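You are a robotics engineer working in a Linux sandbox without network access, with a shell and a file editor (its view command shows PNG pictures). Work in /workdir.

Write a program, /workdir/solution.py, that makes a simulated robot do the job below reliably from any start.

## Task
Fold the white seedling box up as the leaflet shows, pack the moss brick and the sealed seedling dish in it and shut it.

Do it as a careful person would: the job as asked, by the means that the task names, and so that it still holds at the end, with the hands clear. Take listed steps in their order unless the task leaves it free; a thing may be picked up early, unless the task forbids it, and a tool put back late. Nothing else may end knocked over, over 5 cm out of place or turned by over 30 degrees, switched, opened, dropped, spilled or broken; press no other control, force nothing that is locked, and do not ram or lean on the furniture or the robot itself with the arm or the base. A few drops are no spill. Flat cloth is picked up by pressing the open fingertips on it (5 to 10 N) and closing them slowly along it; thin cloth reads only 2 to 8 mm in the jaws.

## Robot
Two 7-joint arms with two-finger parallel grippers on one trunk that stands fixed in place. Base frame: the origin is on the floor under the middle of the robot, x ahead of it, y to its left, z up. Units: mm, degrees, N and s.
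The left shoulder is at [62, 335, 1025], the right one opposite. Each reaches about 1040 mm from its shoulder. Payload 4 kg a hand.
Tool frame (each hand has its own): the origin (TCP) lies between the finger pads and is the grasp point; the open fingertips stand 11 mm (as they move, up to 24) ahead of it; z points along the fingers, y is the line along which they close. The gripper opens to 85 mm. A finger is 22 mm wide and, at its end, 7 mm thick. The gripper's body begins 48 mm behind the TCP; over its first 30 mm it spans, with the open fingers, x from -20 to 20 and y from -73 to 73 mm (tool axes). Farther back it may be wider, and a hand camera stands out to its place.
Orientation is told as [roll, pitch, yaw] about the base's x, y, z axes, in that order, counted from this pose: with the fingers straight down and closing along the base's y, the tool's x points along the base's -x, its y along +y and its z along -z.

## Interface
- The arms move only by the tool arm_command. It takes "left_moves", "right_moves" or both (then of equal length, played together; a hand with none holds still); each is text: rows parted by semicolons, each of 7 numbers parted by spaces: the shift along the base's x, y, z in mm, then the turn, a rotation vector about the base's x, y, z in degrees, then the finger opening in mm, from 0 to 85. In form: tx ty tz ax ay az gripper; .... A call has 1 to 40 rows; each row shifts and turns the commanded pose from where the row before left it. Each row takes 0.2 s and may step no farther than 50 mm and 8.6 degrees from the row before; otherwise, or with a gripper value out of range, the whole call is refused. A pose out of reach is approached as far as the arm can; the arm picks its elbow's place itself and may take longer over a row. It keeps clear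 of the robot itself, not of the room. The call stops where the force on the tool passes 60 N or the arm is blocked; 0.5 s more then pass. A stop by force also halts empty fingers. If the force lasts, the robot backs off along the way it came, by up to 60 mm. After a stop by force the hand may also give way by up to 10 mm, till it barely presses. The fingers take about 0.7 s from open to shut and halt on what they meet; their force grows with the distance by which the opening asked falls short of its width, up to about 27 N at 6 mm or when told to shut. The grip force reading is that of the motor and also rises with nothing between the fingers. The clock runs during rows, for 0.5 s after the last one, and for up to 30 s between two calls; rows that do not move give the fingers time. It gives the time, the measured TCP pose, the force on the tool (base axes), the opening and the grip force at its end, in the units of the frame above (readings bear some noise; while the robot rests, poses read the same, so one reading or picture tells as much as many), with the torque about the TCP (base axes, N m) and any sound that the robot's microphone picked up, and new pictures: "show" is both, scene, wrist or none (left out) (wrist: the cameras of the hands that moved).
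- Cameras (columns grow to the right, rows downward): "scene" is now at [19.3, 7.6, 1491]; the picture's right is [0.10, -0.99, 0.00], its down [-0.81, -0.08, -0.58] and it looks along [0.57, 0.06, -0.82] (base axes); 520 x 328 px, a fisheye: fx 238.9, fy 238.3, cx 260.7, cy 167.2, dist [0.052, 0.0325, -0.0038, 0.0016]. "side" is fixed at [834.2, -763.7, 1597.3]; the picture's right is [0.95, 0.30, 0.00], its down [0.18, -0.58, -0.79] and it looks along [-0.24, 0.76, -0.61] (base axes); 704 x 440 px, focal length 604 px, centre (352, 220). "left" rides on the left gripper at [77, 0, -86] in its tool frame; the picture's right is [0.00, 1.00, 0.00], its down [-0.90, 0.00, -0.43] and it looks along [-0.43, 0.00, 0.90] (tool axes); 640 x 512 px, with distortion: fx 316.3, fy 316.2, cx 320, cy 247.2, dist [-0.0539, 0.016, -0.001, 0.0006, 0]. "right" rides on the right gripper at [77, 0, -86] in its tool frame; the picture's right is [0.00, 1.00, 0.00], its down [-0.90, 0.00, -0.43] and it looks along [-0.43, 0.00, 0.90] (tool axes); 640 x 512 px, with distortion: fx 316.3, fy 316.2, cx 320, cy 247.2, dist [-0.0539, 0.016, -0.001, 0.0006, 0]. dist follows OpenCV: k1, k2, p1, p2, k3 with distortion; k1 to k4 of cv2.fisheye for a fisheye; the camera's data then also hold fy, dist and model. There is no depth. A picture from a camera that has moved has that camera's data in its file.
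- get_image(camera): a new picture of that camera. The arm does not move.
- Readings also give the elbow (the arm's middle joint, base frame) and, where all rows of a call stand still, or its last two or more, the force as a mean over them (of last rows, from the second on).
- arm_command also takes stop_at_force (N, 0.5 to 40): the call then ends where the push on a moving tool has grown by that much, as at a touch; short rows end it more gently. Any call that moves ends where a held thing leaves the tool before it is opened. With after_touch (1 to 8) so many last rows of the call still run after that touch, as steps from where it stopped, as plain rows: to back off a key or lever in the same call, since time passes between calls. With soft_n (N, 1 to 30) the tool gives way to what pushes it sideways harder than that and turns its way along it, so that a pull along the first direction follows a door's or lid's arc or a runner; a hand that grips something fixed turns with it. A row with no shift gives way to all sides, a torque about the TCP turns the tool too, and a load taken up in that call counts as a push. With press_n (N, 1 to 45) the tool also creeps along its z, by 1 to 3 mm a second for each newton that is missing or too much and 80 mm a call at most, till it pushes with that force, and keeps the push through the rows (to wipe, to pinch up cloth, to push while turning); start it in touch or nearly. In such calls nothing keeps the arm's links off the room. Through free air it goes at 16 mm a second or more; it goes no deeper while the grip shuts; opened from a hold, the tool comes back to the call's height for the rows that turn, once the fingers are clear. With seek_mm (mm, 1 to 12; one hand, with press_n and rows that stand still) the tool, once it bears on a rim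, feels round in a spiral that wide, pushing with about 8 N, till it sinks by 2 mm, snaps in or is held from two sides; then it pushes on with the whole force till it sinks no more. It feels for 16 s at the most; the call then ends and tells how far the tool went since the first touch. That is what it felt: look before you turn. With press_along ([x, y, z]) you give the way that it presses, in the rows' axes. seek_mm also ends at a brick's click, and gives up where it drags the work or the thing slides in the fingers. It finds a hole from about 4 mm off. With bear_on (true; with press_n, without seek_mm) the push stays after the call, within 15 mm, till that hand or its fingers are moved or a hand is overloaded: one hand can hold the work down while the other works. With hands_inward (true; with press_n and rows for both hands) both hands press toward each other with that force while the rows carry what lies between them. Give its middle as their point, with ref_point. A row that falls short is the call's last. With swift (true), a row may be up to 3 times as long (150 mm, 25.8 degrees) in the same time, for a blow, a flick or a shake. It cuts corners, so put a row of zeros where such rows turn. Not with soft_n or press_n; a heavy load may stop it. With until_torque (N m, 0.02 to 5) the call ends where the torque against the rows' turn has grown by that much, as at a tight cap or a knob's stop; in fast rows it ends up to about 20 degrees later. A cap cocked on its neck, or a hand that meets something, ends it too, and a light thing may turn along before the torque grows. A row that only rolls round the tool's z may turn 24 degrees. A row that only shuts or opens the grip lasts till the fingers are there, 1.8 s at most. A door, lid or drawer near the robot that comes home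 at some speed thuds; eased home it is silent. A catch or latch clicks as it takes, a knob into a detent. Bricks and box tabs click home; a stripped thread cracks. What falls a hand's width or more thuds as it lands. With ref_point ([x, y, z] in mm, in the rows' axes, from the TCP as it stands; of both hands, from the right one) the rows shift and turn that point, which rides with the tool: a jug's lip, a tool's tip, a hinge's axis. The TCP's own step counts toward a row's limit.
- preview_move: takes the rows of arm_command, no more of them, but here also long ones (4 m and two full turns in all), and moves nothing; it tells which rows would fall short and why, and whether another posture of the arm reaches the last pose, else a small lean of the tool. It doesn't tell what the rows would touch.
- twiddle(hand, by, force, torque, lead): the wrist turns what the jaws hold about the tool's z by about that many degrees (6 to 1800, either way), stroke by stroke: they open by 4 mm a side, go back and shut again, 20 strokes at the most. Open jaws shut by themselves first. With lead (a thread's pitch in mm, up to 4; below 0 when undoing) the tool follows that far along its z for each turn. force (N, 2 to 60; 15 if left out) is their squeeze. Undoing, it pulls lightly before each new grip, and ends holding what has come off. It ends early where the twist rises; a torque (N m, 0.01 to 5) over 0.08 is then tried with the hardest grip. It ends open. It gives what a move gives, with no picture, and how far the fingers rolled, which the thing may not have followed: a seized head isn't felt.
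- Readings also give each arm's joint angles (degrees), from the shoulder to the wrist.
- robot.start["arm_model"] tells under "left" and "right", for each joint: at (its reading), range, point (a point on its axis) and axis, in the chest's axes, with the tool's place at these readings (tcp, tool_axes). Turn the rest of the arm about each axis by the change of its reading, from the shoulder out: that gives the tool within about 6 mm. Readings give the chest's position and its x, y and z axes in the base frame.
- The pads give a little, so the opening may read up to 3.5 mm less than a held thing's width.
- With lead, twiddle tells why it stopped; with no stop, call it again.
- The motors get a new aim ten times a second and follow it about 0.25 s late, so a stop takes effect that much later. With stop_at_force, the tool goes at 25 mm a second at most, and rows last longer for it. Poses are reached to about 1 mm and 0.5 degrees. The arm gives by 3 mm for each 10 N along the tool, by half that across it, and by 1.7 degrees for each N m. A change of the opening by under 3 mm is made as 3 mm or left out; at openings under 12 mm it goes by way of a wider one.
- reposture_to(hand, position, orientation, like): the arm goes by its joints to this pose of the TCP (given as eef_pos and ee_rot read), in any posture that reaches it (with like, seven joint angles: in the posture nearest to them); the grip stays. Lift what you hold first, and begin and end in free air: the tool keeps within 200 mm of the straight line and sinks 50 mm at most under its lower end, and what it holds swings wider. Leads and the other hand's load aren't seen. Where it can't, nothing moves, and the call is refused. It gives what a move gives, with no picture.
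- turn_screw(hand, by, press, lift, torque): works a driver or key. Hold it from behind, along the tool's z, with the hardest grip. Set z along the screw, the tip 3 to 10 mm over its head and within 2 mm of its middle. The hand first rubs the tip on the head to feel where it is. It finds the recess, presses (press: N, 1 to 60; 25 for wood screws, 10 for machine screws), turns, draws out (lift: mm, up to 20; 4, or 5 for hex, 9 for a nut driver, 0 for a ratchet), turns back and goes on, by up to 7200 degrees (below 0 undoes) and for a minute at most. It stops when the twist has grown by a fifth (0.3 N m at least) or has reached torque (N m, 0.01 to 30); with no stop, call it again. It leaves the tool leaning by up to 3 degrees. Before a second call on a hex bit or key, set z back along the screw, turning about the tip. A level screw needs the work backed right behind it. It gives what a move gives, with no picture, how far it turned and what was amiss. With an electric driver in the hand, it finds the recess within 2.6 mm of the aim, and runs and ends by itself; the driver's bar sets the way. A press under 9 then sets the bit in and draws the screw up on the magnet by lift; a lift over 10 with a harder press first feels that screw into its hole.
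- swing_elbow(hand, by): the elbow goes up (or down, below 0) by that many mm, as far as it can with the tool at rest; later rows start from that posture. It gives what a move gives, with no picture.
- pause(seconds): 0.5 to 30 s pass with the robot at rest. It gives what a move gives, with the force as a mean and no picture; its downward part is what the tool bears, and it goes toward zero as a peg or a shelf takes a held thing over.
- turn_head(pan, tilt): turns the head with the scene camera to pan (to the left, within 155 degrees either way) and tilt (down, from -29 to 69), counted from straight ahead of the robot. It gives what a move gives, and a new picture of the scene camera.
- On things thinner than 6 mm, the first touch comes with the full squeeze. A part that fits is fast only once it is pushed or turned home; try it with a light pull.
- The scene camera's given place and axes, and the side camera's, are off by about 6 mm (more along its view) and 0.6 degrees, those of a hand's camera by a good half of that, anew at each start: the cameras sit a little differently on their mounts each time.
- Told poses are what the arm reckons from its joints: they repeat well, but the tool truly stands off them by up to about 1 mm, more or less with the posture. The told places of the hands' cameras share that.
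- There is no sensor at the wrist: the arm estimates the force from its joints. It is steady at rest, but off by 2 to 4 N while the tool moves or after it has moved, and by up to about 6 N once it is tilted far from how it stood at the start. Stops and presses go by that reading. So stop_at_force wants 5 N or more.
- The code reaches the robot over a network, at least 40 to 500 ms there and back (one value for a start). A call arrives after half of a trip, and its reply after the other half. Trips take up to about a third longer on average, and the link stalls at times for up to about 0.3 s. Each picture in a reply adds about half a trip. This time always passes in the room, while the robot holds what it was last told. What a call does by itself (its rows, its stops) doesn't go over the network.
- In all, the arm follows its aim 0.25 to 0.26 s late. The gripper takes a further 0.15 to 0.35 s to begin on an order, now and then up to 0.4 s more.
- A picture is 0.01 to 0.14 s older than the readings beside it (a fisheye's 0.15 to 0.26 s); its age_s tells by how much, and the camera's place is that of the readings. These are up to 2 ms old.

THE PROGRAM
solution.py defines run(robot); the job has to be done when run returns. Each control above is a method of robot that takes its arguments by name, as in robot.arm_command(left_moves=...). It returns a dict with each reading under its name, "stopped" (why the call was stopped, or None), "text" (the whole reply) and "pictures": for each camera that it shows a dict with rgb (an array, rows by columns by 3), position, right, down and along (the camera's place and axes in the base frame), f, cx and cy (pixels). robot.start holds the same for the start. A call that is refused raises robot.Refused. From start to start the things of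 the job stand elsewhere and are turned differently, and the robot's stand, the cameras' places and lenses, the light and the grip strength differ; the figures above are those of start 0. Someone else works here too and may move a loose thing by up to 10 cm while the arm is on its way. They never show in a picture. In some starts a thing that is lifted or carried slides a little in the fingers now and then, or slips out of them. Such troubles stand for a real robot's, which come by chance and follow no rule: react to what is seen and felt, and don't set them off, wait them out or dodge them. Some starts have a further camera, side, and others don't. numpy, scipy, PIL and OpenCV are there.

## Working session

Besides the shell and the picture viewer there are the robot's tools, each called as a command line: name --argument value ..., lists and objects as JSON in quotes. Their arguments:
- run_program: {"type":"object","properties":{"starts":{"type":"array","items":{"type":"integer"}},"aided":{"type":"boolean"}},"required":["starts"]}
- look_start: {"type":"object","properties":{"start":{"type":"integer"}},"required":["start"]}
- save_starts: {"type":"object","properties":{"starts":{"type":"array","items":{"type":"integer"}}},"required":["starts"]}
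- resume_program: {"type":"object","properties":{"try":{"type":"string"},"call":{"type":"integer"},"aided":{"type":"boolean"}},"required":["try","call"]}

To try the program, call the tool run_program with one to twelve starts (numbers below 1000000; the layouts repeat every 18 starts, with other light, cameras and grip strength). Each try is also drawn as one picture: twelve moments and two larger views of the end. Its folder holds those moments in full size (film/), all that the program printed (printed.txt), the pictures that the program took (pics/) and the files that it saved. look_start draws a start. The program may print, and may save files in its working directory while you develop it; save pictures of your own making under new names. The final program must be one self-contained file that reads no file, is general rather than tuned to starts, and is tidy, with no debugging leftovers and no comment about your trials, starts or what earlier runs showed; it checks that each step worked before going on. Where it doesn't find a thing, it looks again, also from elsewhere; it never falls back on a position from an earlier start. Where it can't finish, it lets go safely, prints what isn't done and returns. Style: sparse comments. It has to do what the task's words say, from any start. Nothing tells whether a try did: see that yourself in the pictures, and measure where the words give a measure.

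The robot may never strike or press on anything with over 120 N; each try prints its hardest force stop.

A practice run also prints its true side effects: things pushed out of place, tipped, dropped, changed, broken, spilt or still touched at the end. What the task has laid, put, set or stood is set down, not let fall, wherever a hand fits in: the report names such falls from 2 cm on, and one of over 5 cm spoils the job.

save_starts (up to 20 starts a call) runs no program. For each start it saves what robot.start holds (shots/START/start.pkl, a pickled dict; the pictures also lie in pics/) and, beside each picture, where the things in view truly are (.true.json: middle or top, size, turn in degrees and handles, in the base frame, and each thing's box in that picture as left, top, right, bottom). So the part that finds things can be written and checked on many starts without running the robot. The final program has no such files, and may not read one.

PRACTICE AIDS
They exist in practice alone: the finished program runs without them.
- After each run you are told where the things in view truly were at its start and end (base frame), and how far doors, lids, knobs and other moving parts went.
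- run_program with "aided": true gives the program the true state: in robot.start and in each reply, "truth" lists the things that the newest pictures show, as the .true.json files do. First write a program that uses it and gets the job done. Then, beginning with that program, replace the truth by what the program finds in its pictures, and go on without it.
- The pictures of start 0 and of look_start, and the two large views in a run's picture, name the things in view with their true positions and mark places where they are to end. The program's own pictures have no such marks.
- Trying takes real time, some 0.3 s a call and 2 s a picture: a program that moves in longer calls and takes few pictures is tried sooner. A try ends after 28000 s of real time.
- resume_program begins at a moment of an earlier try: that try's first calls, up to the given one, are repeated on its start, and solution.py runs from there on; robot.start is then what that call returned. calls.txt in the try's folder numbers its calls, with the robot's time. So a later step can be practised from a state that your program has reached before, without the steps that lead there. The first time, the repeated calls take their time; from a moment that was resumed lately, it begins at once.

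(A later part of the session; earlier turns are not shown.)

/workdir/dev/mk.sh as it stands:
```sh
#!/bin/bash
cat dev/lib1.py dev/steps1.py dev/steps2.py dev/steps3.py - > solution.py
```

```bash
cd /workdir && ls -la . src dev && cat mk.sh && cat src/a_base.py src/b_arms.py
```

```text
.:
total 84
drwxr-xr-x  9 agent agent  4096 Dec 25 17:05 .
drwxr-xr-x 22 root  root   4096 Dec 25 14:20 ..
drwxr-xr-x  2 agent agent  4096 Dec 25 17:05 dev
-rwxr-xr-x  1 agent agent    73 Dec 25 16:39 mk.sh
drwxr-xr-x  2 agent agent  4096 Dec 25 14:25 pics
drwxr-xr-x 86 agent agent  4096 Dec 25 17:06 runs
drwxr-xr-x 20 agent agent  4096 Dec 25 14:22 shots
-rw-r--r--  1 agent agent 41792 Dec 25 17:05 solution.py
drwxr-xr-x  2 agent agent  4096 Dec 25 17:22 src
drwxr-xr-x  3 agent agent  4096 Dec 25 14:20 start0
drwxr-xr-x  2 agent agent  4096 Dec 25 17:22 tmp

dev:
total 72
drwxr-xr-x 2 agent agent  4096 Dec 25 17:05 .
drwxr-xr-x 9 agent agent  4096 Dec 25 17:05 ..
-rw-r--r-- 1 agent agent  1400 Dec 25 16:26 kin.py
-rw-r--r-- 1 agent agent  1994 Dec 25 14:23 lib0.py
-rw-r--r-- 1 agent agent  6492 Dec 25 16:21 lib1.py
-rwxr-xr-x 1 agent agent    86 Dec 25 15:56 mk.sh
-rw-r--r-- 1 agent agent  1801 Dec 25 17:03 mock.py
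-rw-r--r-- 1 agent agent  2624 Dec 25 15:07 steps1.py
-rw-r--r-- 1 agent agent  5302 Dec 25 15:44 steps2.py
-rw-r--r-- 1 agent agent 12739 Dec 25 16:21 steps3.py
-rw-r--r-- 1 agent agent  2715 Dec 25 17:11 sv.py
-rw-r--r-- 1 agent agent   799 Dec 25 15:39 view.py
-rw-r--r-- 1 agent agent  1851 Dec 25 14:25 vis.py

src:
total 104
drwxr-xr-x 2 agent agent  4096 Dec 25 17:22 .
drwxr-xr-x 9 agent agent  4096 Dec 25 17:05 ..
-rw-r--r-- 1 agent agent  1280 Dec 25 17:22 a_base.py
-rw-r--r-- 1 agent agent 12659 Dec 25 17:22 b_arms.py
-rw-r--r-- 1 agent agent  6115 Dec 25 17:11 c_box.py
-rw-r--r-- 1 agent agent 12913 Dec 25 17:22 d_vision.py
-rw-r--r-- 1 agent agent  8489 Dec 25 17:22 d_wbench.py
-rw-r--r-- 1 agent agent  7534 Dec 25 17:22 e_plan.py
-rw-r--r-- 1 agent agent 16994 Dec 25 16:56 f_steps.py
-rw-r--r-- 1 agent agent  3922 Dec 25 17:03 f_zpack.py
-rw-r--r-- 1 agent agent  4159 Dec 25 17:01 x_dev.py
#!/bin/bash
cd /workdir; cat src/[a-g]_*.py src/x_dev.py - > solution.py
"""Fold the seedling box, pack the moss brick and the dish, and shut the lid.

Box frame: origin on the table under the middle of the box's floor, u to its right,
v toward the lid, z up. Units are mm, degrees and N.
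"""
import copy
import re
from collections import namedtuple

import cv2
import numpy as np
from scipy import ndimage
from scipy.spatial.transform import Rotation

X, Y, Z = np.eye(3)
SIDE = {'right': 1, 'left': -1}
TABLE = 740.0

Pose = namedtuple('Pose', 'p R g')


class Trouble(Exception):
    """A step did not go as it should."""


def unit(v):
    v = np.asarray(v, float)
    return v / np.linalg.norm(v, axis=-1, keepdims=True)


def cs(angle):
    return np.cos(np.radians(angle)), np.sin(np.radians(angle))


def wrap(angle, period=360):
    return (angle + period / 2) % period - period / 2


def excess(value, limit, scale):
    return (np.maximum(value - limit, 0) / scale) ** 2


def heading(v):
    return np.degrees(np.arctan2(v[..., 1], v[..., 0]))


def turned(vector):
    return Rotation.from_rotvec(np.array(vector, float), degrees=True).as_matrix()


def turn_between(R0, R1):
    return Rotation.from_matrix(R1 @ R0.T).as_rotvec(degrees=True)


def spin(angle):
    c, s = cs(angle)
    return np.array([[c, -s, 0], [s, c, 0], [0, 0, 1]])


# ---------------------------------------------------------------- arms

DOWN = np.diag([1.0, -1.0, -1.0])
RPY_ZERO = np.diag([-1.0, 1.0, -1.0])
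OUTER, INNER, MIDDLE = (11, 0, 0), (-11, 0, 0), (0, 0, 0)  # fingertip edges: camera side, far side
CAMERA = np.array([77, 0, -86])
SWIVEL = 30


def tool(azimuth, lean_u=0, lean_v=0):
    """Fingers down, camera toward `azimuth`, wrist leaning toward +u and +v."""
    return turned(-lean_v * X) @ turned(lean_u * Y) @ spin(azimuth) @ DOWN


def tool_angles(R):
    lean_u = np.degrees(np.arcsin(-R[0, 2]))
    lean_v = np.degrees(np.arctan2(-R[1, 2], -R[2, 2]))
    return np.array([heading(DOWN @ tool(0, lean_u, lean_v).T @ R[:, 0]), lean_u, lean_v])


def finger_reach(opening):
    """How far the fingertips stand ahead of the TCP."""
    return np.sqrt(57.5 ** 2 - (opening / 2 - 5.5) ** 2) - 33


def hand_spheres(pose):
    """The gripper, its camera and the wrist as rows of x, y, z, radius."""
    p, R, g = pose
    tip, half = finger_reach(min(g, 85)), g / 2
    chains = [[(0, s * (half + 3), tip - 4, 12), (0, s * (half + 8), tip - 38, 15), (0, s * (half / 3 + 42), -62, 23)] for s in (-1, 1)]
    chains += [[(0, 0, -80, 36), (0, 0, -190, 48), (0, 0, -310, 55)]]
    spheres = np.vstack([np.linspace(a, b, 4) for chain in chains for a, b in zip(chain, chain[1:])] + [(84, 0, -98, 27)])
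    return np.c_[p + spheres[:, :3] @ R.T, spheres[:, 3]]


class Frame:
    """A frame on the table, mirrored so that hand `a` works on its +u side and `b` on the other."""

    def __init__(self, place, a='right'):
        self.a, self.b = a, 'left' if a == 'right' else 'right'
        self.origin = np.array([place[0], place[1], TABLE])
        self.axes = spin(place[2]) @ np.diag([SIDE[a], 1, 1])

    def __call__(self, u, v, z, R, g=0, edge=MIDDLE):
        """The pose that puts this edge of the fingertips at (u, v, z)."""
        offset = R @ (np.array(edge, float) + finger_reach(g) * Z)
        return Pose(self.origin + self.axes @ (np.array([u, v, z], float) - offset),
                    self.axes @ R @ np.diag([1, SIDE[self.a], 1]), g)

    def way(self, u, v, z):
        return self.axes @ np.array([u, v, z], float)

    def local(self, point):
        return self.axes.T @ (point - self.origin)


class Linkage:
    """Kinematics of one arm."""

    def __init__(self, model, chest, side):
        self.side = side
        self.zero, self.range = np.array(model['at']), np.array(model['range'])
        self.points, self.axes = np.array(model['point']) + chest, np.array(model['axis'])
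        self.tcp, self.R = np.array(model['tcp']) + chest, np.array(model['tool_axes']).T
        self.shoulder = self.points[1]
        self.upper, self.fore, self.hand = np.linalg.norm(
            np.diff([*self.points[1::2], self.tcp], axis=0), axis=1)

    def forward(self, q):
        R, t, points, axes = np.eye(3), np.zeros(3), [], []
        for point, axis, angle in zip(self.points, self.axes, q - self.zero):
            points.append(R @ point + t)
            axes.append(R @ axis)
            Q = turned(unit(axis) * angle)
            t, R = t + R @ (point - Q @ point), R @ Q
        return R @ self.tcp + t, R @ self.R, np.array(points), np.array(axes)

    def circle(self, wrist):
        along = unit(wrist - self.shoulder)
        up = unit(Z - along[..., 2:] * along)
        return along, up, self.side * np.cross(along, up)

    def swivel(self, q):
        """The elbow's angle outward from straight above the line from shoulder to wrist."""
        points = self.forward(q)[2]
        _, up, out = self.circle(points[5])
        arm = points[3] - self.shoulder
        return np.degrees(np.arctan2(arm @ out, arm @ up))

    def posture(self, p, R):
        """Wrist, elbow, stretch and last joint's angle for TCP poses, with the elbow a little out."""
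        wrist = p - self.hand * R[..., 2]
        stretch = np.linalg.norm(wrist - self.shoulder, axis=-1)
        along, up, out = self.circle(wrist)
        d = np.minimum(stretch, self.upper + self.fore - 1)[..., None]
        ahead = (self.upper ** 2 - self.fore ** 2 + d ** 2) / (2 * d)
        c, s = cs(SWIVEL)
        elbow = self.shoulder + ahead * along + np.sqrt(np.maximum(self.upper ** 2 - ahead ** 2, 0)) * (c * up + s * out)
        fore = wrist - elbow
        roll = np.degrees(np.arctan2((fore * R[..., 1]).sum(-1), (fore * R[..., 0]).sum(-1)))
        return wrist, elbow, stretch, self.side * roll

    def strain(self, p, R):
        """How awkward TCP poses are: 0 is easy, from about 1 on the arm is near a limit."""
        wrist, _, stretch, roll = self.posture(p, R)
        return (excess(stretch, 675, 45) + excess(np.abs(roll), 135, 30) + excess(-stretch, -340, 60)
                + excess(-wrist[..., 0], -255, 45) + excess(self.side * wrist[..., 1], 150, 120))

    def solve(self, p, R, q):
        q = np.array(q, float)
        for _ in range(60):
            tcp, axes_now, points, axes = self.forward(q)
            swivel = self.swivel(q)
            miss = np.r_[(p - tcp) / 300, np.radians(turn_between(axes_now, R)), np.radians(SWIVEL - swivel)]
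            if np.abs(miss).max() < 2e-3:
                return q if np.all((q > self.range[:, 0]) & (q < self.range[:, 1])) else None
            slope = [10 * (self.swivel(q + 0.1 * d) - swivel) for d in np.eye(7)[:4]] + [0, 0, 0]
            J = np.vstack([np.cross(axes, tcp - points).T / 300, axes.T, slope])
            step = np.degrees(J.T @ np.linalg.solve(J @ J.T + 1e-3 * np.eye(7), miss))
            q += step * min(1, 20 / np.abs(step).max())
        return None


class Arms:
    """Keeps the commanded poses and turns waypoints into rows."""

    def __init__(self, robot):
        self.robot, self.reply = robot, robot.start
        chest = np.array(self.reply['chest position'])
        self.linkage = {h: Linkage(robot.start['arm_model'][h], chest, SIDE[h]) for h in SIDE}
        self.bias = {h: np.zeros(3) for h in SIDE}
        self.doubt = dict.fromkeys(SIDE, 0.2)
        self.aim = {h: self.measured(h)._replace(g=min(85.0, self.width(h))) for h in SIDE}

    def measured(self, h):
        R = Rotation.from_euler('xyz', self.reply[h + '_ee_rot'], degrees=True).as_matrix() @ RPY_ZERO
        return Pose(np.array(self.reply[h + '_eef_pos']) - self.bias[h], R, self.width(h))

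    def width(self, h):
        return self.reply[h + '_grip_width']

    def force(self, h):
        return np.array(self.reply[h + '_ft_force'])

    def joints(self, h):
        return np.array(self.reply[h + '_joint angles'])

    def spheres(self):
        spheres = []
        for h in SIDE:
            shoulder, elbow, wrist = np.c_[self.linkage[h].forward(self.joints(h))[2][1::2], [60, 60, 55]]
            spheres += [hand_spheres(self.measured(h)), np.linspace(shoulder, elbow, 7), np.linspace(elbow, wrist, 6)]
        return np.vstack(spheres)

    def tip(self, h, edge=MIDDLE):
        p, R, g = self.measured(h)
        return p + R @ (np.array(edge) + finger_reach(min(g, 85)) * Z)

    def shifted(self, h, by=(0, 0, 0), g=None):
        p, R, now = self.aim[h]
        return Pose(p + by, R, now if g is None else g)

    def anchor(self, h):
        """Take the measured pose as the commanded one, which the robot has changed by itself."""
        self.aim[h] = self.measured(h)._replace(g=self.aim[h].g)
        self.doubt[h] = 100.0

    def settle(self, h):
        """In free air the measured place tells the commanded one."""
        gain = self.doubt[h] / (self.doubt[h] + 0.2)
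        self.aim[h] = self.shifted(h, gain * (self.measured(h).p - self.aim[h].p))
        self.doubt[h] *= 1 - gain

    def rows(self, paths, step):
        rows = []
        now = {h: self.aim[h] for h in paths}
        for k in range(max(map(len, paths.values()))):
            goal = {h: path[min(k, len(path) - 1)] for h, path in paths.items()}
            leg = {h: np.r_[goal[h].p - now[h].p, turn_between(now[h].R, goal[h].R)] for h in paths}
            size = max(max(np.linalg.norm(d[:3]) / step, np.linalg.norm(d[3:]) / 8) for d in leg.values())
            n = max(1, int(np.ceil(size - 1e-6)))
            rows += [(k, {h: np.r_[leg[h] / n, goal[h].g] for h in paths})] * n
            now = goal
        return rows

    def play(self, paths, step=45, carrying=False, **options):
        """Run waypoints for one or both hands. True if a force that was asked for ended the move."""
        rows = self.rows(paths, step)
        for first in range(0, len(rows), 40):
            batch = rows[first:first + 40]
            moves = {h + '_moves': ';'.join(' '.join('%.3f' % x for x in row[h]) for _, row in batch) for h in paths}
            self.reply = self.robot.arm_command(**moves, **options)
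            stopped = self.reply['stopped']
            last = re.search(r'row (\d+)', stopped or '')
            batch = batch[:int(last.group(1))] if last else batch
            for h in paths:
                p, R, _ = self.aim[h]
                for _, row in batch:
                    p, R = p + row[h][:3], turned(row[h][3:6]) @ R
                self.aim[h] = Pose(p, R, batch[-1][1][h][6])
                if 'press_n' in options:
                    self.aim[h], self.doubt[h] = self.aim[h]._replace(p=self.measured(h).p), 100.0
            short = re.search(r'short by ([\d.]+) mm', self.reply['text'])
            if not stopped and not short:
                continue
            for h in paths:
                self.anchor(h)
            if stopped and 'as much as was asked' in stopped:
                return True
            if stopped and 'left the tool' in stopped and not carrying:
                rest = {h: path[min(batch[-1][0], len(path) - 1):] for h, path in paths.items()}
                return self.play(rest, step, **options)
            raise Trouble(stopped or 'a pose is out of reach')
        return False

    def move(self, h, *path, **options):
        return self.play({h: path}, **options)

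    def free(self, h, *path, **options):
        """A move that ends in free air."""
        self.move(h, *path, **options)
        self.settle(h)

    def grip(self, h, opening, **options):
        self.move(h, *[self.shifted(h, g=opening)] * 3, **options)

    def bear(self, h, force):
        self.move(h, *[self.aim[h]] * 4, press_n=force, press_along=[0, 0, -1], bear_on=True)

    def route(self, h, goal, height):
        """Up to `height`, across and down, rolling the way that the last joint allows."""
        start = self.aim[h]
        first, change = tool_angles(start.R), tool_angles(goal.R) - tool_angles(start.R)
        roll = SIDE[h] * (self.linkage[h].posture(goal.p, goal.R)[3] - self.joints(h)[6])
        change[0] = roll + wrap(change[0] - roll)
        p0, p1 = [np.r_[q.p[:2], max(q.p[2], TABLE + height + 24)] for q in (start, goal)]
        across = [Pose(p0 + (p1 - p0) * t, tool(*first + change * t), goal.g) for t in (0.25, 0.5, 0.75, 1)]
        return [start._replace(p=p0), *across, goal]

    def travel(self, goals, height=0, **options):
        self.play({h: self.route(h, goal, height) for h, goal in goals.items()}, **options)
        for h in goals:
            self.settle(h)

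    def park(self, *hands):
        poses = {h: Frame((410, 0, -90), h)(390, 0, 300, tool(5, 14), 85) for h in hands}
        self.travel(poses, 200)
        for h in hands:
            self.mind_elbow(h)

    def viewpoint(self, h, target, azimuth, distance):
        """An easy pose from which the hand's camera sees the target clear of the fingers."""
        leans = np.array([(u, v) for u in range(-40, 41, 10) for v in range(-40, 41, 10)])
        R = np.array([tool(azimuth, *lean) for lean in leans])
        p = target - R @ (CAMERA + distance * unit([-0.3, 0, 1]))
        best = np.argmin(self.linkage[h].strain(p, R) + (leans ** 2).sum(1) / 2500)
        return Pose(p[best], R[best], 85)

    def mind_elbow(self, h):
        """Bring an elbow that has wandered back to a little outward."""
        if 5 < self.linkage[h].swivel(self.joints(h)) < 75:
            return
        p, R, _ = self.aim[h]
        q = self.linkage[h].solve(p + self.bias[h], R, self.joints(h))
        if q is None:
            return
        rpy = Rotation.from_matrix(R @ RPY_ZERO).as_euler('xyz', degrees=True)
        try:
            self.reply = self.robot.reposture_to(hand=h, position=(p + self.bias[h]).tolist(),
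                                                 orientation=rpy.tolist(), like=q.tolist())
        except self.robot.Refused:
            return
        if self.reply['stopped']:
            self.anchor(h)
        else:
            self.doubt[h] = 0.2
```

```bash
cd /workdir && cat src/c_box.py src/d_vision.py
```

```text
# ---------------------------------------------------------------- the box

HALF_U, HALF_V, WALL, RIDGE, INNER_WALL = 86.5, 66.5, 41.0, 7.0, 38.0
LID_U, LID, WING, FLAP, TAB, CARD = 82.0, 122.8, 33.0, 32.7, 3.0, 2.8
LID_FOLD = HALF_V + WALL
FLAP_FOLD = LID_FOLD + LID

Panel = namedtuple('Panel', 'parent fold outward corners cut')


def blank_panels():
    """Each panel as it lies flat: its fold, its corners and which of its edges are cut."""
    def whole(parent, fold, outward, half, cut):
        corners = half + [(-u, v) for u, v in half[::-1]]
        return Panel(parent, fold, outward, corners, cut + cut[-2::-1] + '0')

    panels = {
        'floor': whole(None, (0, 0), (0, 1), [(HALF_U, -HALF_V), (HALF_U, HALF_V)], '00'),
        'front': whole('floor', (0, -HALF_V), (0, -1), [(87.3, -HALF_V), (87.3, -107.5)], '10'),
        'top': whole('front', (0, -107.5), (0, -1), [(85, -107.5), (85, -114.5)], '00'),
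        'inner': whole('top', (0, -114.5), (0, -1), [(83, -114.5), (80, -152.5)], '11'),
        'back': whole('floor', (0, HALF_V), (0, 1), [(HALF_U, HALF_V), (HALF_U, LID_FOLD)], '10'),
        'lid': whole('back', (0, LID_FOLD), (0, 1), [(LID_U, LID_FOLD), (LID_U, FLAP_FOLD)], '00'),
        'flap': whole('lid', (0, FLAP_FOLD), (0, 1), [(77, FLAP_FOLD), (66, FLAP_FOLD + FLAP)], '11'),
    }
    for h, s in SIDE.items():
        def half(parent, fold, outward, corners, cut):
            return Panel(parent, (s * fold[0], fold[1]), (s * outward[0], outward[1]),
                         [(s * u, v) for u, v in corners], cut)
        panels[h + ' side'] = half('floor', (HALF_U, 0), (1, 0), [
            (HALF_U, -63.2), (127.5, -63.2), (127.5, 63.2), (HALF_U, 63.2)], '0100')
        panels[h + ' front ear'] = half(h + ' side', (0, -63.2), (0, -1), [
            (88.5, -63.2), (88.5, -115), (115.5, -115), (125.5, -95), (125.5, -63.2)], '11110')
        panels[h + ' back ear'] = half(h + ' side', (0, 63.2), (0, 1), [
            (88.5, 63.2), (88.5, 110.5), (117.5, 110.5), (125.5, 91), (125.5, 63.2)], '11110')
        panels[h + ' wing'] = half('lid', (LID_U, 0), (1, 0), [
            (LID_U, 112), (88, 114), (105, 130), (115, 150), (115, 211), (LID_U, 223)], '011110')
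    return panels


PANELS = blank_panels()
NAMES = list(PANELS)
HINGES = NAMES[1:]
SLOTS = [[(s * u, v) for u, v in ((29.5, -62.5), (66, -62.5), (66, -58), (29.5, -58))] for s in (-1, 1)]

Item = namedtuple('Item', 'name length width slot')
BRICK, DISH = Item('moss brick', 75, 48, -33), Item('seedling dish', 54, 54, 42)
ITEM_HEIGHT = 17


def sides_of(corners):
    """Start, end and outward normal of each side of a convex polygon."""
    start = np.c_[corners, np.zeros(len(corners))]
    end = np.roll(start, -1, axis=0)
    normal = unit(np.cross(end - start, Z))
    return start, end, normal * np.sign(((start - start.mean(0)) * normal).sum(1, keepdims=True))


def edge_samples(spacing=5):
    """Points along all edges: panel, place, outward normal, and the panel across the fold (-1 cut, -2 slot)."""
    rows = []

    def add(k, start, end, normal, across):
        length = np.linalg.norm(end - start)
        n = max(1, round((length - 4) / spacing))
        rows.extend((k, start + (end - start) * (2 + (length - 4) * (i + 0.5) / n) / length, normal, across) for i in range(n))

    for k, (name, panel) in enumerate(PANELS.items()):
        for start, end, normal, cut in zip(*sides_of(panel.corners), panel.cut):
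            folds = [j for j, (other, p) in enumerate(PANELS.items()) if p.parent and name in (other, p.parent)
                     and max(abs((q[:2] - p.fold) @ p.outward) for q in (start, end)) < 0.1]
            if cut == '1':
                add(k, start, end, normal, -1)
            elif folds:
                add(k, start, end, normal, folds[0] if folds[0] != k else NAMES.index(panel.parent))
    for slot in SLOTS:
        for start, end, normal in zip(*sides_of(slot)):
            add(0, start, end, -normal, -2)
    panel, point, normal, across = (np.array(column) for column in zip(*rows))
    point[(point[:, 1] < -152) & (np.abs(np.abs(point[:, 0]) - 47) < 17), 1] -= TAB
    return panel, point, normal, across


def half_planes():
    planes = np.zeros((len(PANELS), 6, 3))
    for k, panel in enumerate(PANELS.values()):
        start, _, normal = sides_of(panel.corners)
        planes[k, :len(start)] = np.c_[normal[:, :2], -(start * normal).sum(1)]
    return planes


def family(name):
    """The panel and all that hang on it."""
    return [name] + [kin for child, panel in PANELS.items() if panel.parent == name for kin in family(child)]


EDGE_PANEL, EDGE_POINT, EDGE_NORMAL, EDGE_ACROSS = edge_samples()
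HALF_PLANES = half_planes()


class Box:
    """Where the box is and how far each panel is folded. Tipped, it lies on its back wall."""

    def __init__(self, place, angle=None, tipped=False):
        self.place = np.array(place, float)
        self.angle = dict(angle or dict.fromkeys(HINGES, 0.0))
        self.tipped = tipped

    def but(self, place=None, angle=()):
        return Box(self.place if place is None else place, {**self.angle, **dict(angle)}, self.tipped)

    def least(self, ending):
        return min(angle for name, angle in self.angle.items() if name.endswith(ending))

    def frames(self):
        """For each panel, the turn and shift that take its flat mid-plane to the base frame."""
        frames = {'floor': np.eye(4)}
        for name in HINGES:
            parent, fold, outward = PANELS[name][:3]
            (c, s), out, hinge = cs(self.angle[name]), np.r_[outward, 0], np.eye(4)
            hinge[:3, :3] += (c - 1) * (np.outer(out, out) + np.outer(Z, Z)) + s * (np.outer(Z, out) - np.outer(out, Z))
            hinge[:3, 3] = (np.eye(3) - hinge[:3, :3])[:, :2] @ fold
            frames[name] = frames[parent] @ hinge
        base = np.eye(4)
        base[:3] = np.c_[spin(self.place[2]), [*self.place[:2], TABLE + CARD / 2]]
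        if self.tipped:
            base = base @ np.linalg.inv(frames['back'])
        T = base @ np.array(list(frames.values()))
        return T[:, :3, :3], T[:, :3, 3]


# ---------------------------------------------------------------- pictures

CELL = 4
MAP_X, MAP_Y = np.meshgrid(np.arange(100, 1040, CELL), np.arange(-760, 760, CELL), indexing='ij')
MAP = np.dstack([MAP_X, MAP_Y, np.full(MAP_X.shape, TABLE)])


def blur(image, sigma):
    return cv2.GaussianBlur(image, (0, 0), sigma)


def sample(image, pixels):
    flat = np.float32(pixels).reshape(-1, 2)
    grid = np.pad(flat, ((0, -len(flat) % 1000 or 1000), (0, 0))).reshape(-1, 1000, 2)
    values = cv2.remap(image, grid, None, cv2.INTER_LINEAR, borderMode=cv2.BORDER_REPLICATE)
    return values.reshape(-1, *image.shape[2:])[:len(flat)].reshape(*pixels.shape[:-1], *image.shape[2:])


def steps(white, sigma):
    """The direction and relative height of the steps up in an image."""
    smooth = np.log(blur(white, sigma))
    return np.dstack(np.gradient(smooth)[::-1]) * np.float32(2.5 * sigma)


class View:
    """A picture and its camera. `spheres` (x, y, z, radius) stand for the arms, which hide what is behind them."""

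    def __init__(self, name, picture, spheres, mount=np.zeros(6)):
        self.name, self.picture = name, picture
        self.rgb = picture['rgb'].astype(np.float32)
        self.white = np.maximum(self.rgb @ np.float32([-0.3, 0.4, 0.9]), 0) + 15
        self.remount(mount)
        self.spheres = spheres[np.linalg.norm(spheres[:, :3] - self.eye, axis=1) > spheres[:, 3] + 5]
        self.slopes = {}

    def remount(self, mount):
        """Correct the told camera by a shift and a turn in its own axes."""
        told = np.array([self.picture[key] for key in ('right', 'down', 'along')])
        self.eye, self.axes = self.picture['position'] + mount[:3] @ told, turned(mount[3:]) @ told

    def pixels(self, points):
        c, k = self.picture, self.picture['dist']
        x, y, z = np.moveaxis((points - self.eye) @ self.axes.T, -1, 0)
        if c['model'] == 'fisheye':
            r = np.hypot(x, y) + 1e-9
            t = np.arctan2(r, z)
            scale = t * np.polyval([*k[3::-1], 1], t * t) / r
            a, b = x * scale, y * scale
        else:
            x, y = x / np.maximum(z, 1), y / np.maximum(z, 1)
            r2 = np.minimum(x * x + y * y, 4)
            scale = np.polyval([k[4], k[1], k[0], 1], r2) + 2 * k[2] * y + 2 * k[3] * x
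            a, b = x * scale + k[3] * r2, y * scale + k[2] * r2
        return np.stack([c['cx'] + c['f'] * a, c['cy'] + c['fy'] * b], -1)

    def inside(self, pixels):
        return np.all((pixels > 5) & (pixels < np.array(self.white.shape[::-1]) - 6), -1)

    def shows(self, points):
        ray, centres = points - self.eye, self.spheres[:, :3] - self.eye
        length = np.linalg.norm(ray, axis=-1, keepdims=True)
        along = (ray / length) @ centres.T
        foot = np.clip(along, 0, length)
        gap = (centres ** 2).sum(1) - 2 * foot * along + foot ** 2
        return self.inside(self.pixels(points)) & np.all(gap > self.spheres[:, 3] ** 2, -1)

    def scale(self, point):
        """Pixels to a millimetre at this point."""
        return self.picture['f'] / np.linalg.norm(point - self.eye, axis=-1)

    def support(self, pixels, outward, sigma):
        """From 0 to 1: how clearly the picture turns darker there in this direction."""
        sigma = max(1, round(sigma))
        if sigma not in self.slopes:
            self.slopes[sigma] = steps(self.white, sigma)
        slope = sample(self.slopes[sigma], pixels)
        across = -(slope * outward).sum(-1)
        along = np.abs(slope[..., 0] * outward[..., 1] - slope[..., 1] * outward[..., 0])
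        return np.tanh(np.maximum(across - along, 0) / 0.25) * self.inside(pixels)

    def edge_near(self, pixels, outward, reach):
        """The nearest step from white to darker along each direction, and whether there is one."""
        offsets = np.arange(-reach - 2, reach + 2.1, 0.5)
        along = outward[:, None, None, ::-1] * [1, -1] * np.array([-2, -1, 0, 1, 2])[:, None]
        line = sample(self.white, (pixels[:, None] + offsets[:, None] * outward[:, None])[:, :, None] + along).mean(2)
        drop = -ndimage.gaussian_filter1d(line, 1.6, order=1, mode='nearest') * 6 / line.max(1, keepdims=True)
        peak = (drop >= np.roll(drop, 1, 1)) & (drop >= np.roll(drop, -1, 1)) & (np.abs(offsets) <= reach)
        merit = np.where(peak, np.minimum(drop, 0.3) * (1 - 0.5 * np.abs(offsets) / reach), 0)
        rows, best = np.arange(len(pixels)), merit.argmax(1).clip(1, len(offsets) - 2)
        before, top, after = (drop[rows, best + d] for d in (-1, 0, 1))
        shift = offsets[best] + 0.25 * (before - after) / np.minimum(before - 2 * top + after, -1e-6)
        return pixels + shift[:, None] * outward, merit[rows, best] > 0.045


# ---------------------------------------------------------------- fitting the box

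Edges = namedtuple('Edges', 'panel local points pixels outward')


def card_along(frames, eye, points):
    """For each point and panel, where the ray to the point meets the panel: 1 is at the point."""
    R, t = frames
    start, way = np.einsum('kji,kj->ki', R, eye - t), np.einsum('kji,nj->nki', R, points - eye)
    share = -start[:, 2] / np.where(way[..., 2] == 0, 1e-9, way[..., 2])
    hit = start + share[..., None] * way
    hit[..., 2] = 1
    return np.where((np.einsum('nki,kei->nke', hit, HALF_PLANES) < 0.7).all(2) & (share > 0), share, np.inf)


def edges_in(view, box, names=NAMES):
    """The edge points of these panels at which the picture should turn from white to darker."""
    R, t = frames = box.frames()
    chosen = np.isin(EDGE_PANEL, [NAMES.index(name) for name in names])
    k, local, normal, across = (column[chosen] for column in (EDGE_PANEL, EDGE_POINT, EDGE_NORMAL, EDGE_ACROSS))
    face = np.sign(((view.eye - t) * R[:, :, 2]).sum(1))
    fold = across >= 0
    local = local + CARD / 2 * (face[k, None] * Z + 0.7 * fold[:, None] * normal)
    points, out = np.einsum('nij,nj->ni', R[k], local) + t[k], np.einsum('nij,nj->ni', R[k], normal)
    sight, scale = unit(view.eye - points), view.scale(points)
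    tangent = np.cross(out, R[k, :, 2])
    beyond = np.cross(tangent, sight)
    beyond = unit(beyond * np.sign((beyond * out).sum(1, keepdims=True) + 1e-9))

    own = np.arange(len(NAMES)) == k[:, None]
    hidden = (~own & (card_along(frames, view.eye, points) < 1 - 3 * scale[:, None] / view.picture['f'])).any(1)
    alone = np.isinf(card_along(frames, view.eye, points + 3 * beyond)).all(1)
    cut_shows = ~fold & (CARD * (sight * out).sum(1) * scale > 0.9)
    convex = (face[k] < 0) & ((R[k, :, 2] * R[across, :, 2]).sum(1) < 0.6)
    shaded = (face[across] < 0) & (R[k, 2, 2] < R[across, 2, 2] - 0.6)
    usable = np.where(fold, convex & (alone | shaded), alone | cut_shows | (across == -2))
    usable &= ~hidden & view.shows(points) & (np.linalg.norm(np.cross(tangent, sight), axis=1) > 0.4)

    pixels = view.pixels(points)
    run = unit(view.pixels(points + tangent) - pixels + 1e-9)
    outward = run[:, ::-1] * [1, -1]
    outward *= np.sign(((view.pixels(points + beyond) - pixels) * outward).sum(1, keepdims=True))
    return Edges(*(column[usable] for column in (k, local, points, pixels, outward)))


def middle(box):
    return np.r_[box.place[:2], TABLE] + spin(box.place[2]) @ (150 * Y if box.tipped else 0 * Y)


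def search_place(views, box, reach=14):
    """The place nearby at which the box's edges are best seen."""
    line, centre = np.arange(-reach, reach + 1, 2), middle(box)
    shifts = np.stack(np.meshgrid(line, line, [0]), -1).reshape(-1, 3)
    turns = np.arange(-reach / 2, reach / 2 + 0.1, 1)
    merit = -((shifts ** 2).sum(1) + 4 * turns[:, None] ** 2) / 100
    for view in views:
        edges = edges_in(view, box)
        points, outward = edges.points[::2], edges.outward[::2]
        for row, turn in zip(merit, turns):
            moved = (points - centre) @ spin(turn).T + centre + shifts[:, None]
            row += view.support(view.pixels(moved), outward, 1.4 * view.scale(centre)).sum(1)
    i, j = np.unravel_index(merit.argmax(), merit.shape)
    origin = centre + shifts[j] + spin(turns[i]) @ (np.r_[box.place[:2], TABLE] - centre)
    return box.but([*origin[:2], box.place[2] + turns[i]])


def search_angle(views, box, name, low, high):
    """The angle of one fold at which the panels that it swings are best seen."""
    names = family(name)
    if name == 'back' and box.tipped:
        names = [other for other in NAMES if other not in names]
    angles = np.arange(max(low, 0), high + 1, 1 if name in ('back', 'lid') else 2.5)
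    merit = -np.minimum(np.abs(angles - box.angle[name]) / 15, 1.5)
    for i, angle in enumerate(angles):
        for view in views:
            edges = edges_in(view, box.but(angle={name: angle}), names)
            merit[i] += (view.support(edges.pixels, edges.outward, 1.4 * view.scale(middle(box))) - 0.35).sum()
    return box.but(angle={name: angles[merit.argmax()]})


def least_squares(residuals, x):
    """A few robust Gauss-Newton steps. `residuals` gives the misses of measurements and of priors."""
    for _ in range(4):
        misses, priors = residuals(x)
        now = np.r_[misses, priors]
        J = np.array([(np.concatenate(residuals(x + 0.01 * d)) - now) / 0.01 for d in np.eye(len(x))]).T
        weight = np.r_[1 / (1 + misses ** 2), np.ones(len(priors))]
        x = x - np.linalg.solve(J.T @ (J * weight[:, None]), J.T @ (weight * now))
    return x


def refine(views, box, mounts=None, reaches=(4, 2.5)):
    """Fit the place and the folds to the edges found nearby; with `mounts`, the cameras' mounts instead of the folds."""
    hinges = [] if mounts else HINGES
    first = np.r_[box.place, [box.angle[name] for name in hinges]]
    slack = np.r_[10, 10, 5, [0.3 if box.angle[name] < 6 else 2 for name in hinges]]
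    x = first
    if mounts:
        x = np.r_[first, np.ravel(list(mounts.values())), np.zeros(3 * len(views))]
        first = np.r_[first, np.zeros(len(x) - 3)]
        slack = np.r_[slack, np.ravel([MOUNT_SLACK[name] for name in mounts]), np.full(3 * len(views), 0.15)]

    def unpack(x):
        if mounts:
            mounts.update(zip(mounts, x[3:].reshape(-1, 3)[:2 * len(mounts)].reshape(-1, 6)))
            for view, sway in zip(views, x[-3 * len(views):].reshape(-1, 3)):
                view.remount(mounts[view.name] + np.r_[sway, 0, 0, 0])
        return box.but(x[:3], zip(hinges, x[3:]))

    def residuals(x):
        R, t = unpack(x).frames()
        misses = [((view.pixels(np.einsum('nij,nj->ni', R[e.panel], e.local) + t[e.panel]) - seen) * e.outward).sum(1)[found]
                  / max(1, 0.8 * view.scale(middle(box))) for view, e, seen, found in matches]
        return np.concatenate(misses), (x - first) / slack

    for reach in reaches:
        matches, now = [], unpack(x)
        for view in views:
            edges = edges_in(view, now)
            matches.append((view, edges, *view.edge_near(edges.pixels, edges.outward, max(2, reach * view.scale(middle(box))))))
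        x = least_squares(residuals, x)
    return unpack(x)


MOUNT_SLACK = {'scene': [2, 2, 3, 0.2, 0.2, 0.2], **dict.fromkeys(SIDE, [1, 1, 1.5, 0.1, 0.1, 0.1])}


def evidence(views, box):
    """For each panel, how many of its edge points should show, and how many do."""
    due, seen = np.zeros((2, len(NAMES)))
    for view in views:
        edges = edges_in(view, box)
        found = view.edge_near(edges.pixels, edges.outward, max(1.5, 1.5 * view.scale(middle(box))))[1]
        due += np.bincount(edges.panel, minlength=len(NAMES))
        seen += np.bincount(edges.panel[found], minlength=len(NAMES))
    return due, seen


def search_map(view, box):
    """The place anywhere on the table at which the box's outline is best seen, and how well."""
    slope = steps(sample(view.white, view.pixels(MAP)), 1.3)[..., ::-1] * np.float32(view.shows(MAP))[..., None]
    size = np.linalg.norm(slope, axis=2, keepdims=True) + 1e-6
    slope *= np.tanh(size / 0.2) / size
    unhidden, best, half = copy.copy(view), (-np.inf,), 80
    unhidden.spheres = view.spheres[:0]
    for yaw in range(-180, 180, 3):
        edges = edges_in(unhidden, box.but([*box.place[:2], yaw]))
        ray = edges.points - view.eye
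        feet = view.eye + ray * (TABLE - view.eye[2]) / ray[:, 2:]
        outward = unit(np.stack([((view.pixels(feet + d) - edges.pixels) * edges.outward).sum(1) for d in (X, Y)], 1))
        cells = np.round((feet[:, :2] - box.place[:2]) / CELL).astype(int).clip(-half, half) + half
        kernel = np.zeros((2 * half + 1, 2 * half + 1, 2), np.float32)
        np.add.at(kernel, tuple(cells.T), -outward / len(feet))
        merit = sum(cv2.filter2D(slope[..., k], -1, kernel[..., k], borderType=cv2.BORDER_CONSTANT) for k in (0, 1))
        i = np.unravel_index(merit.argmax(), merit.shape)
        best = max(best, (merit[i], MAP_X[i], MAP_Y[i], yaw))
    return box.but(best[1:]), best[0]
```

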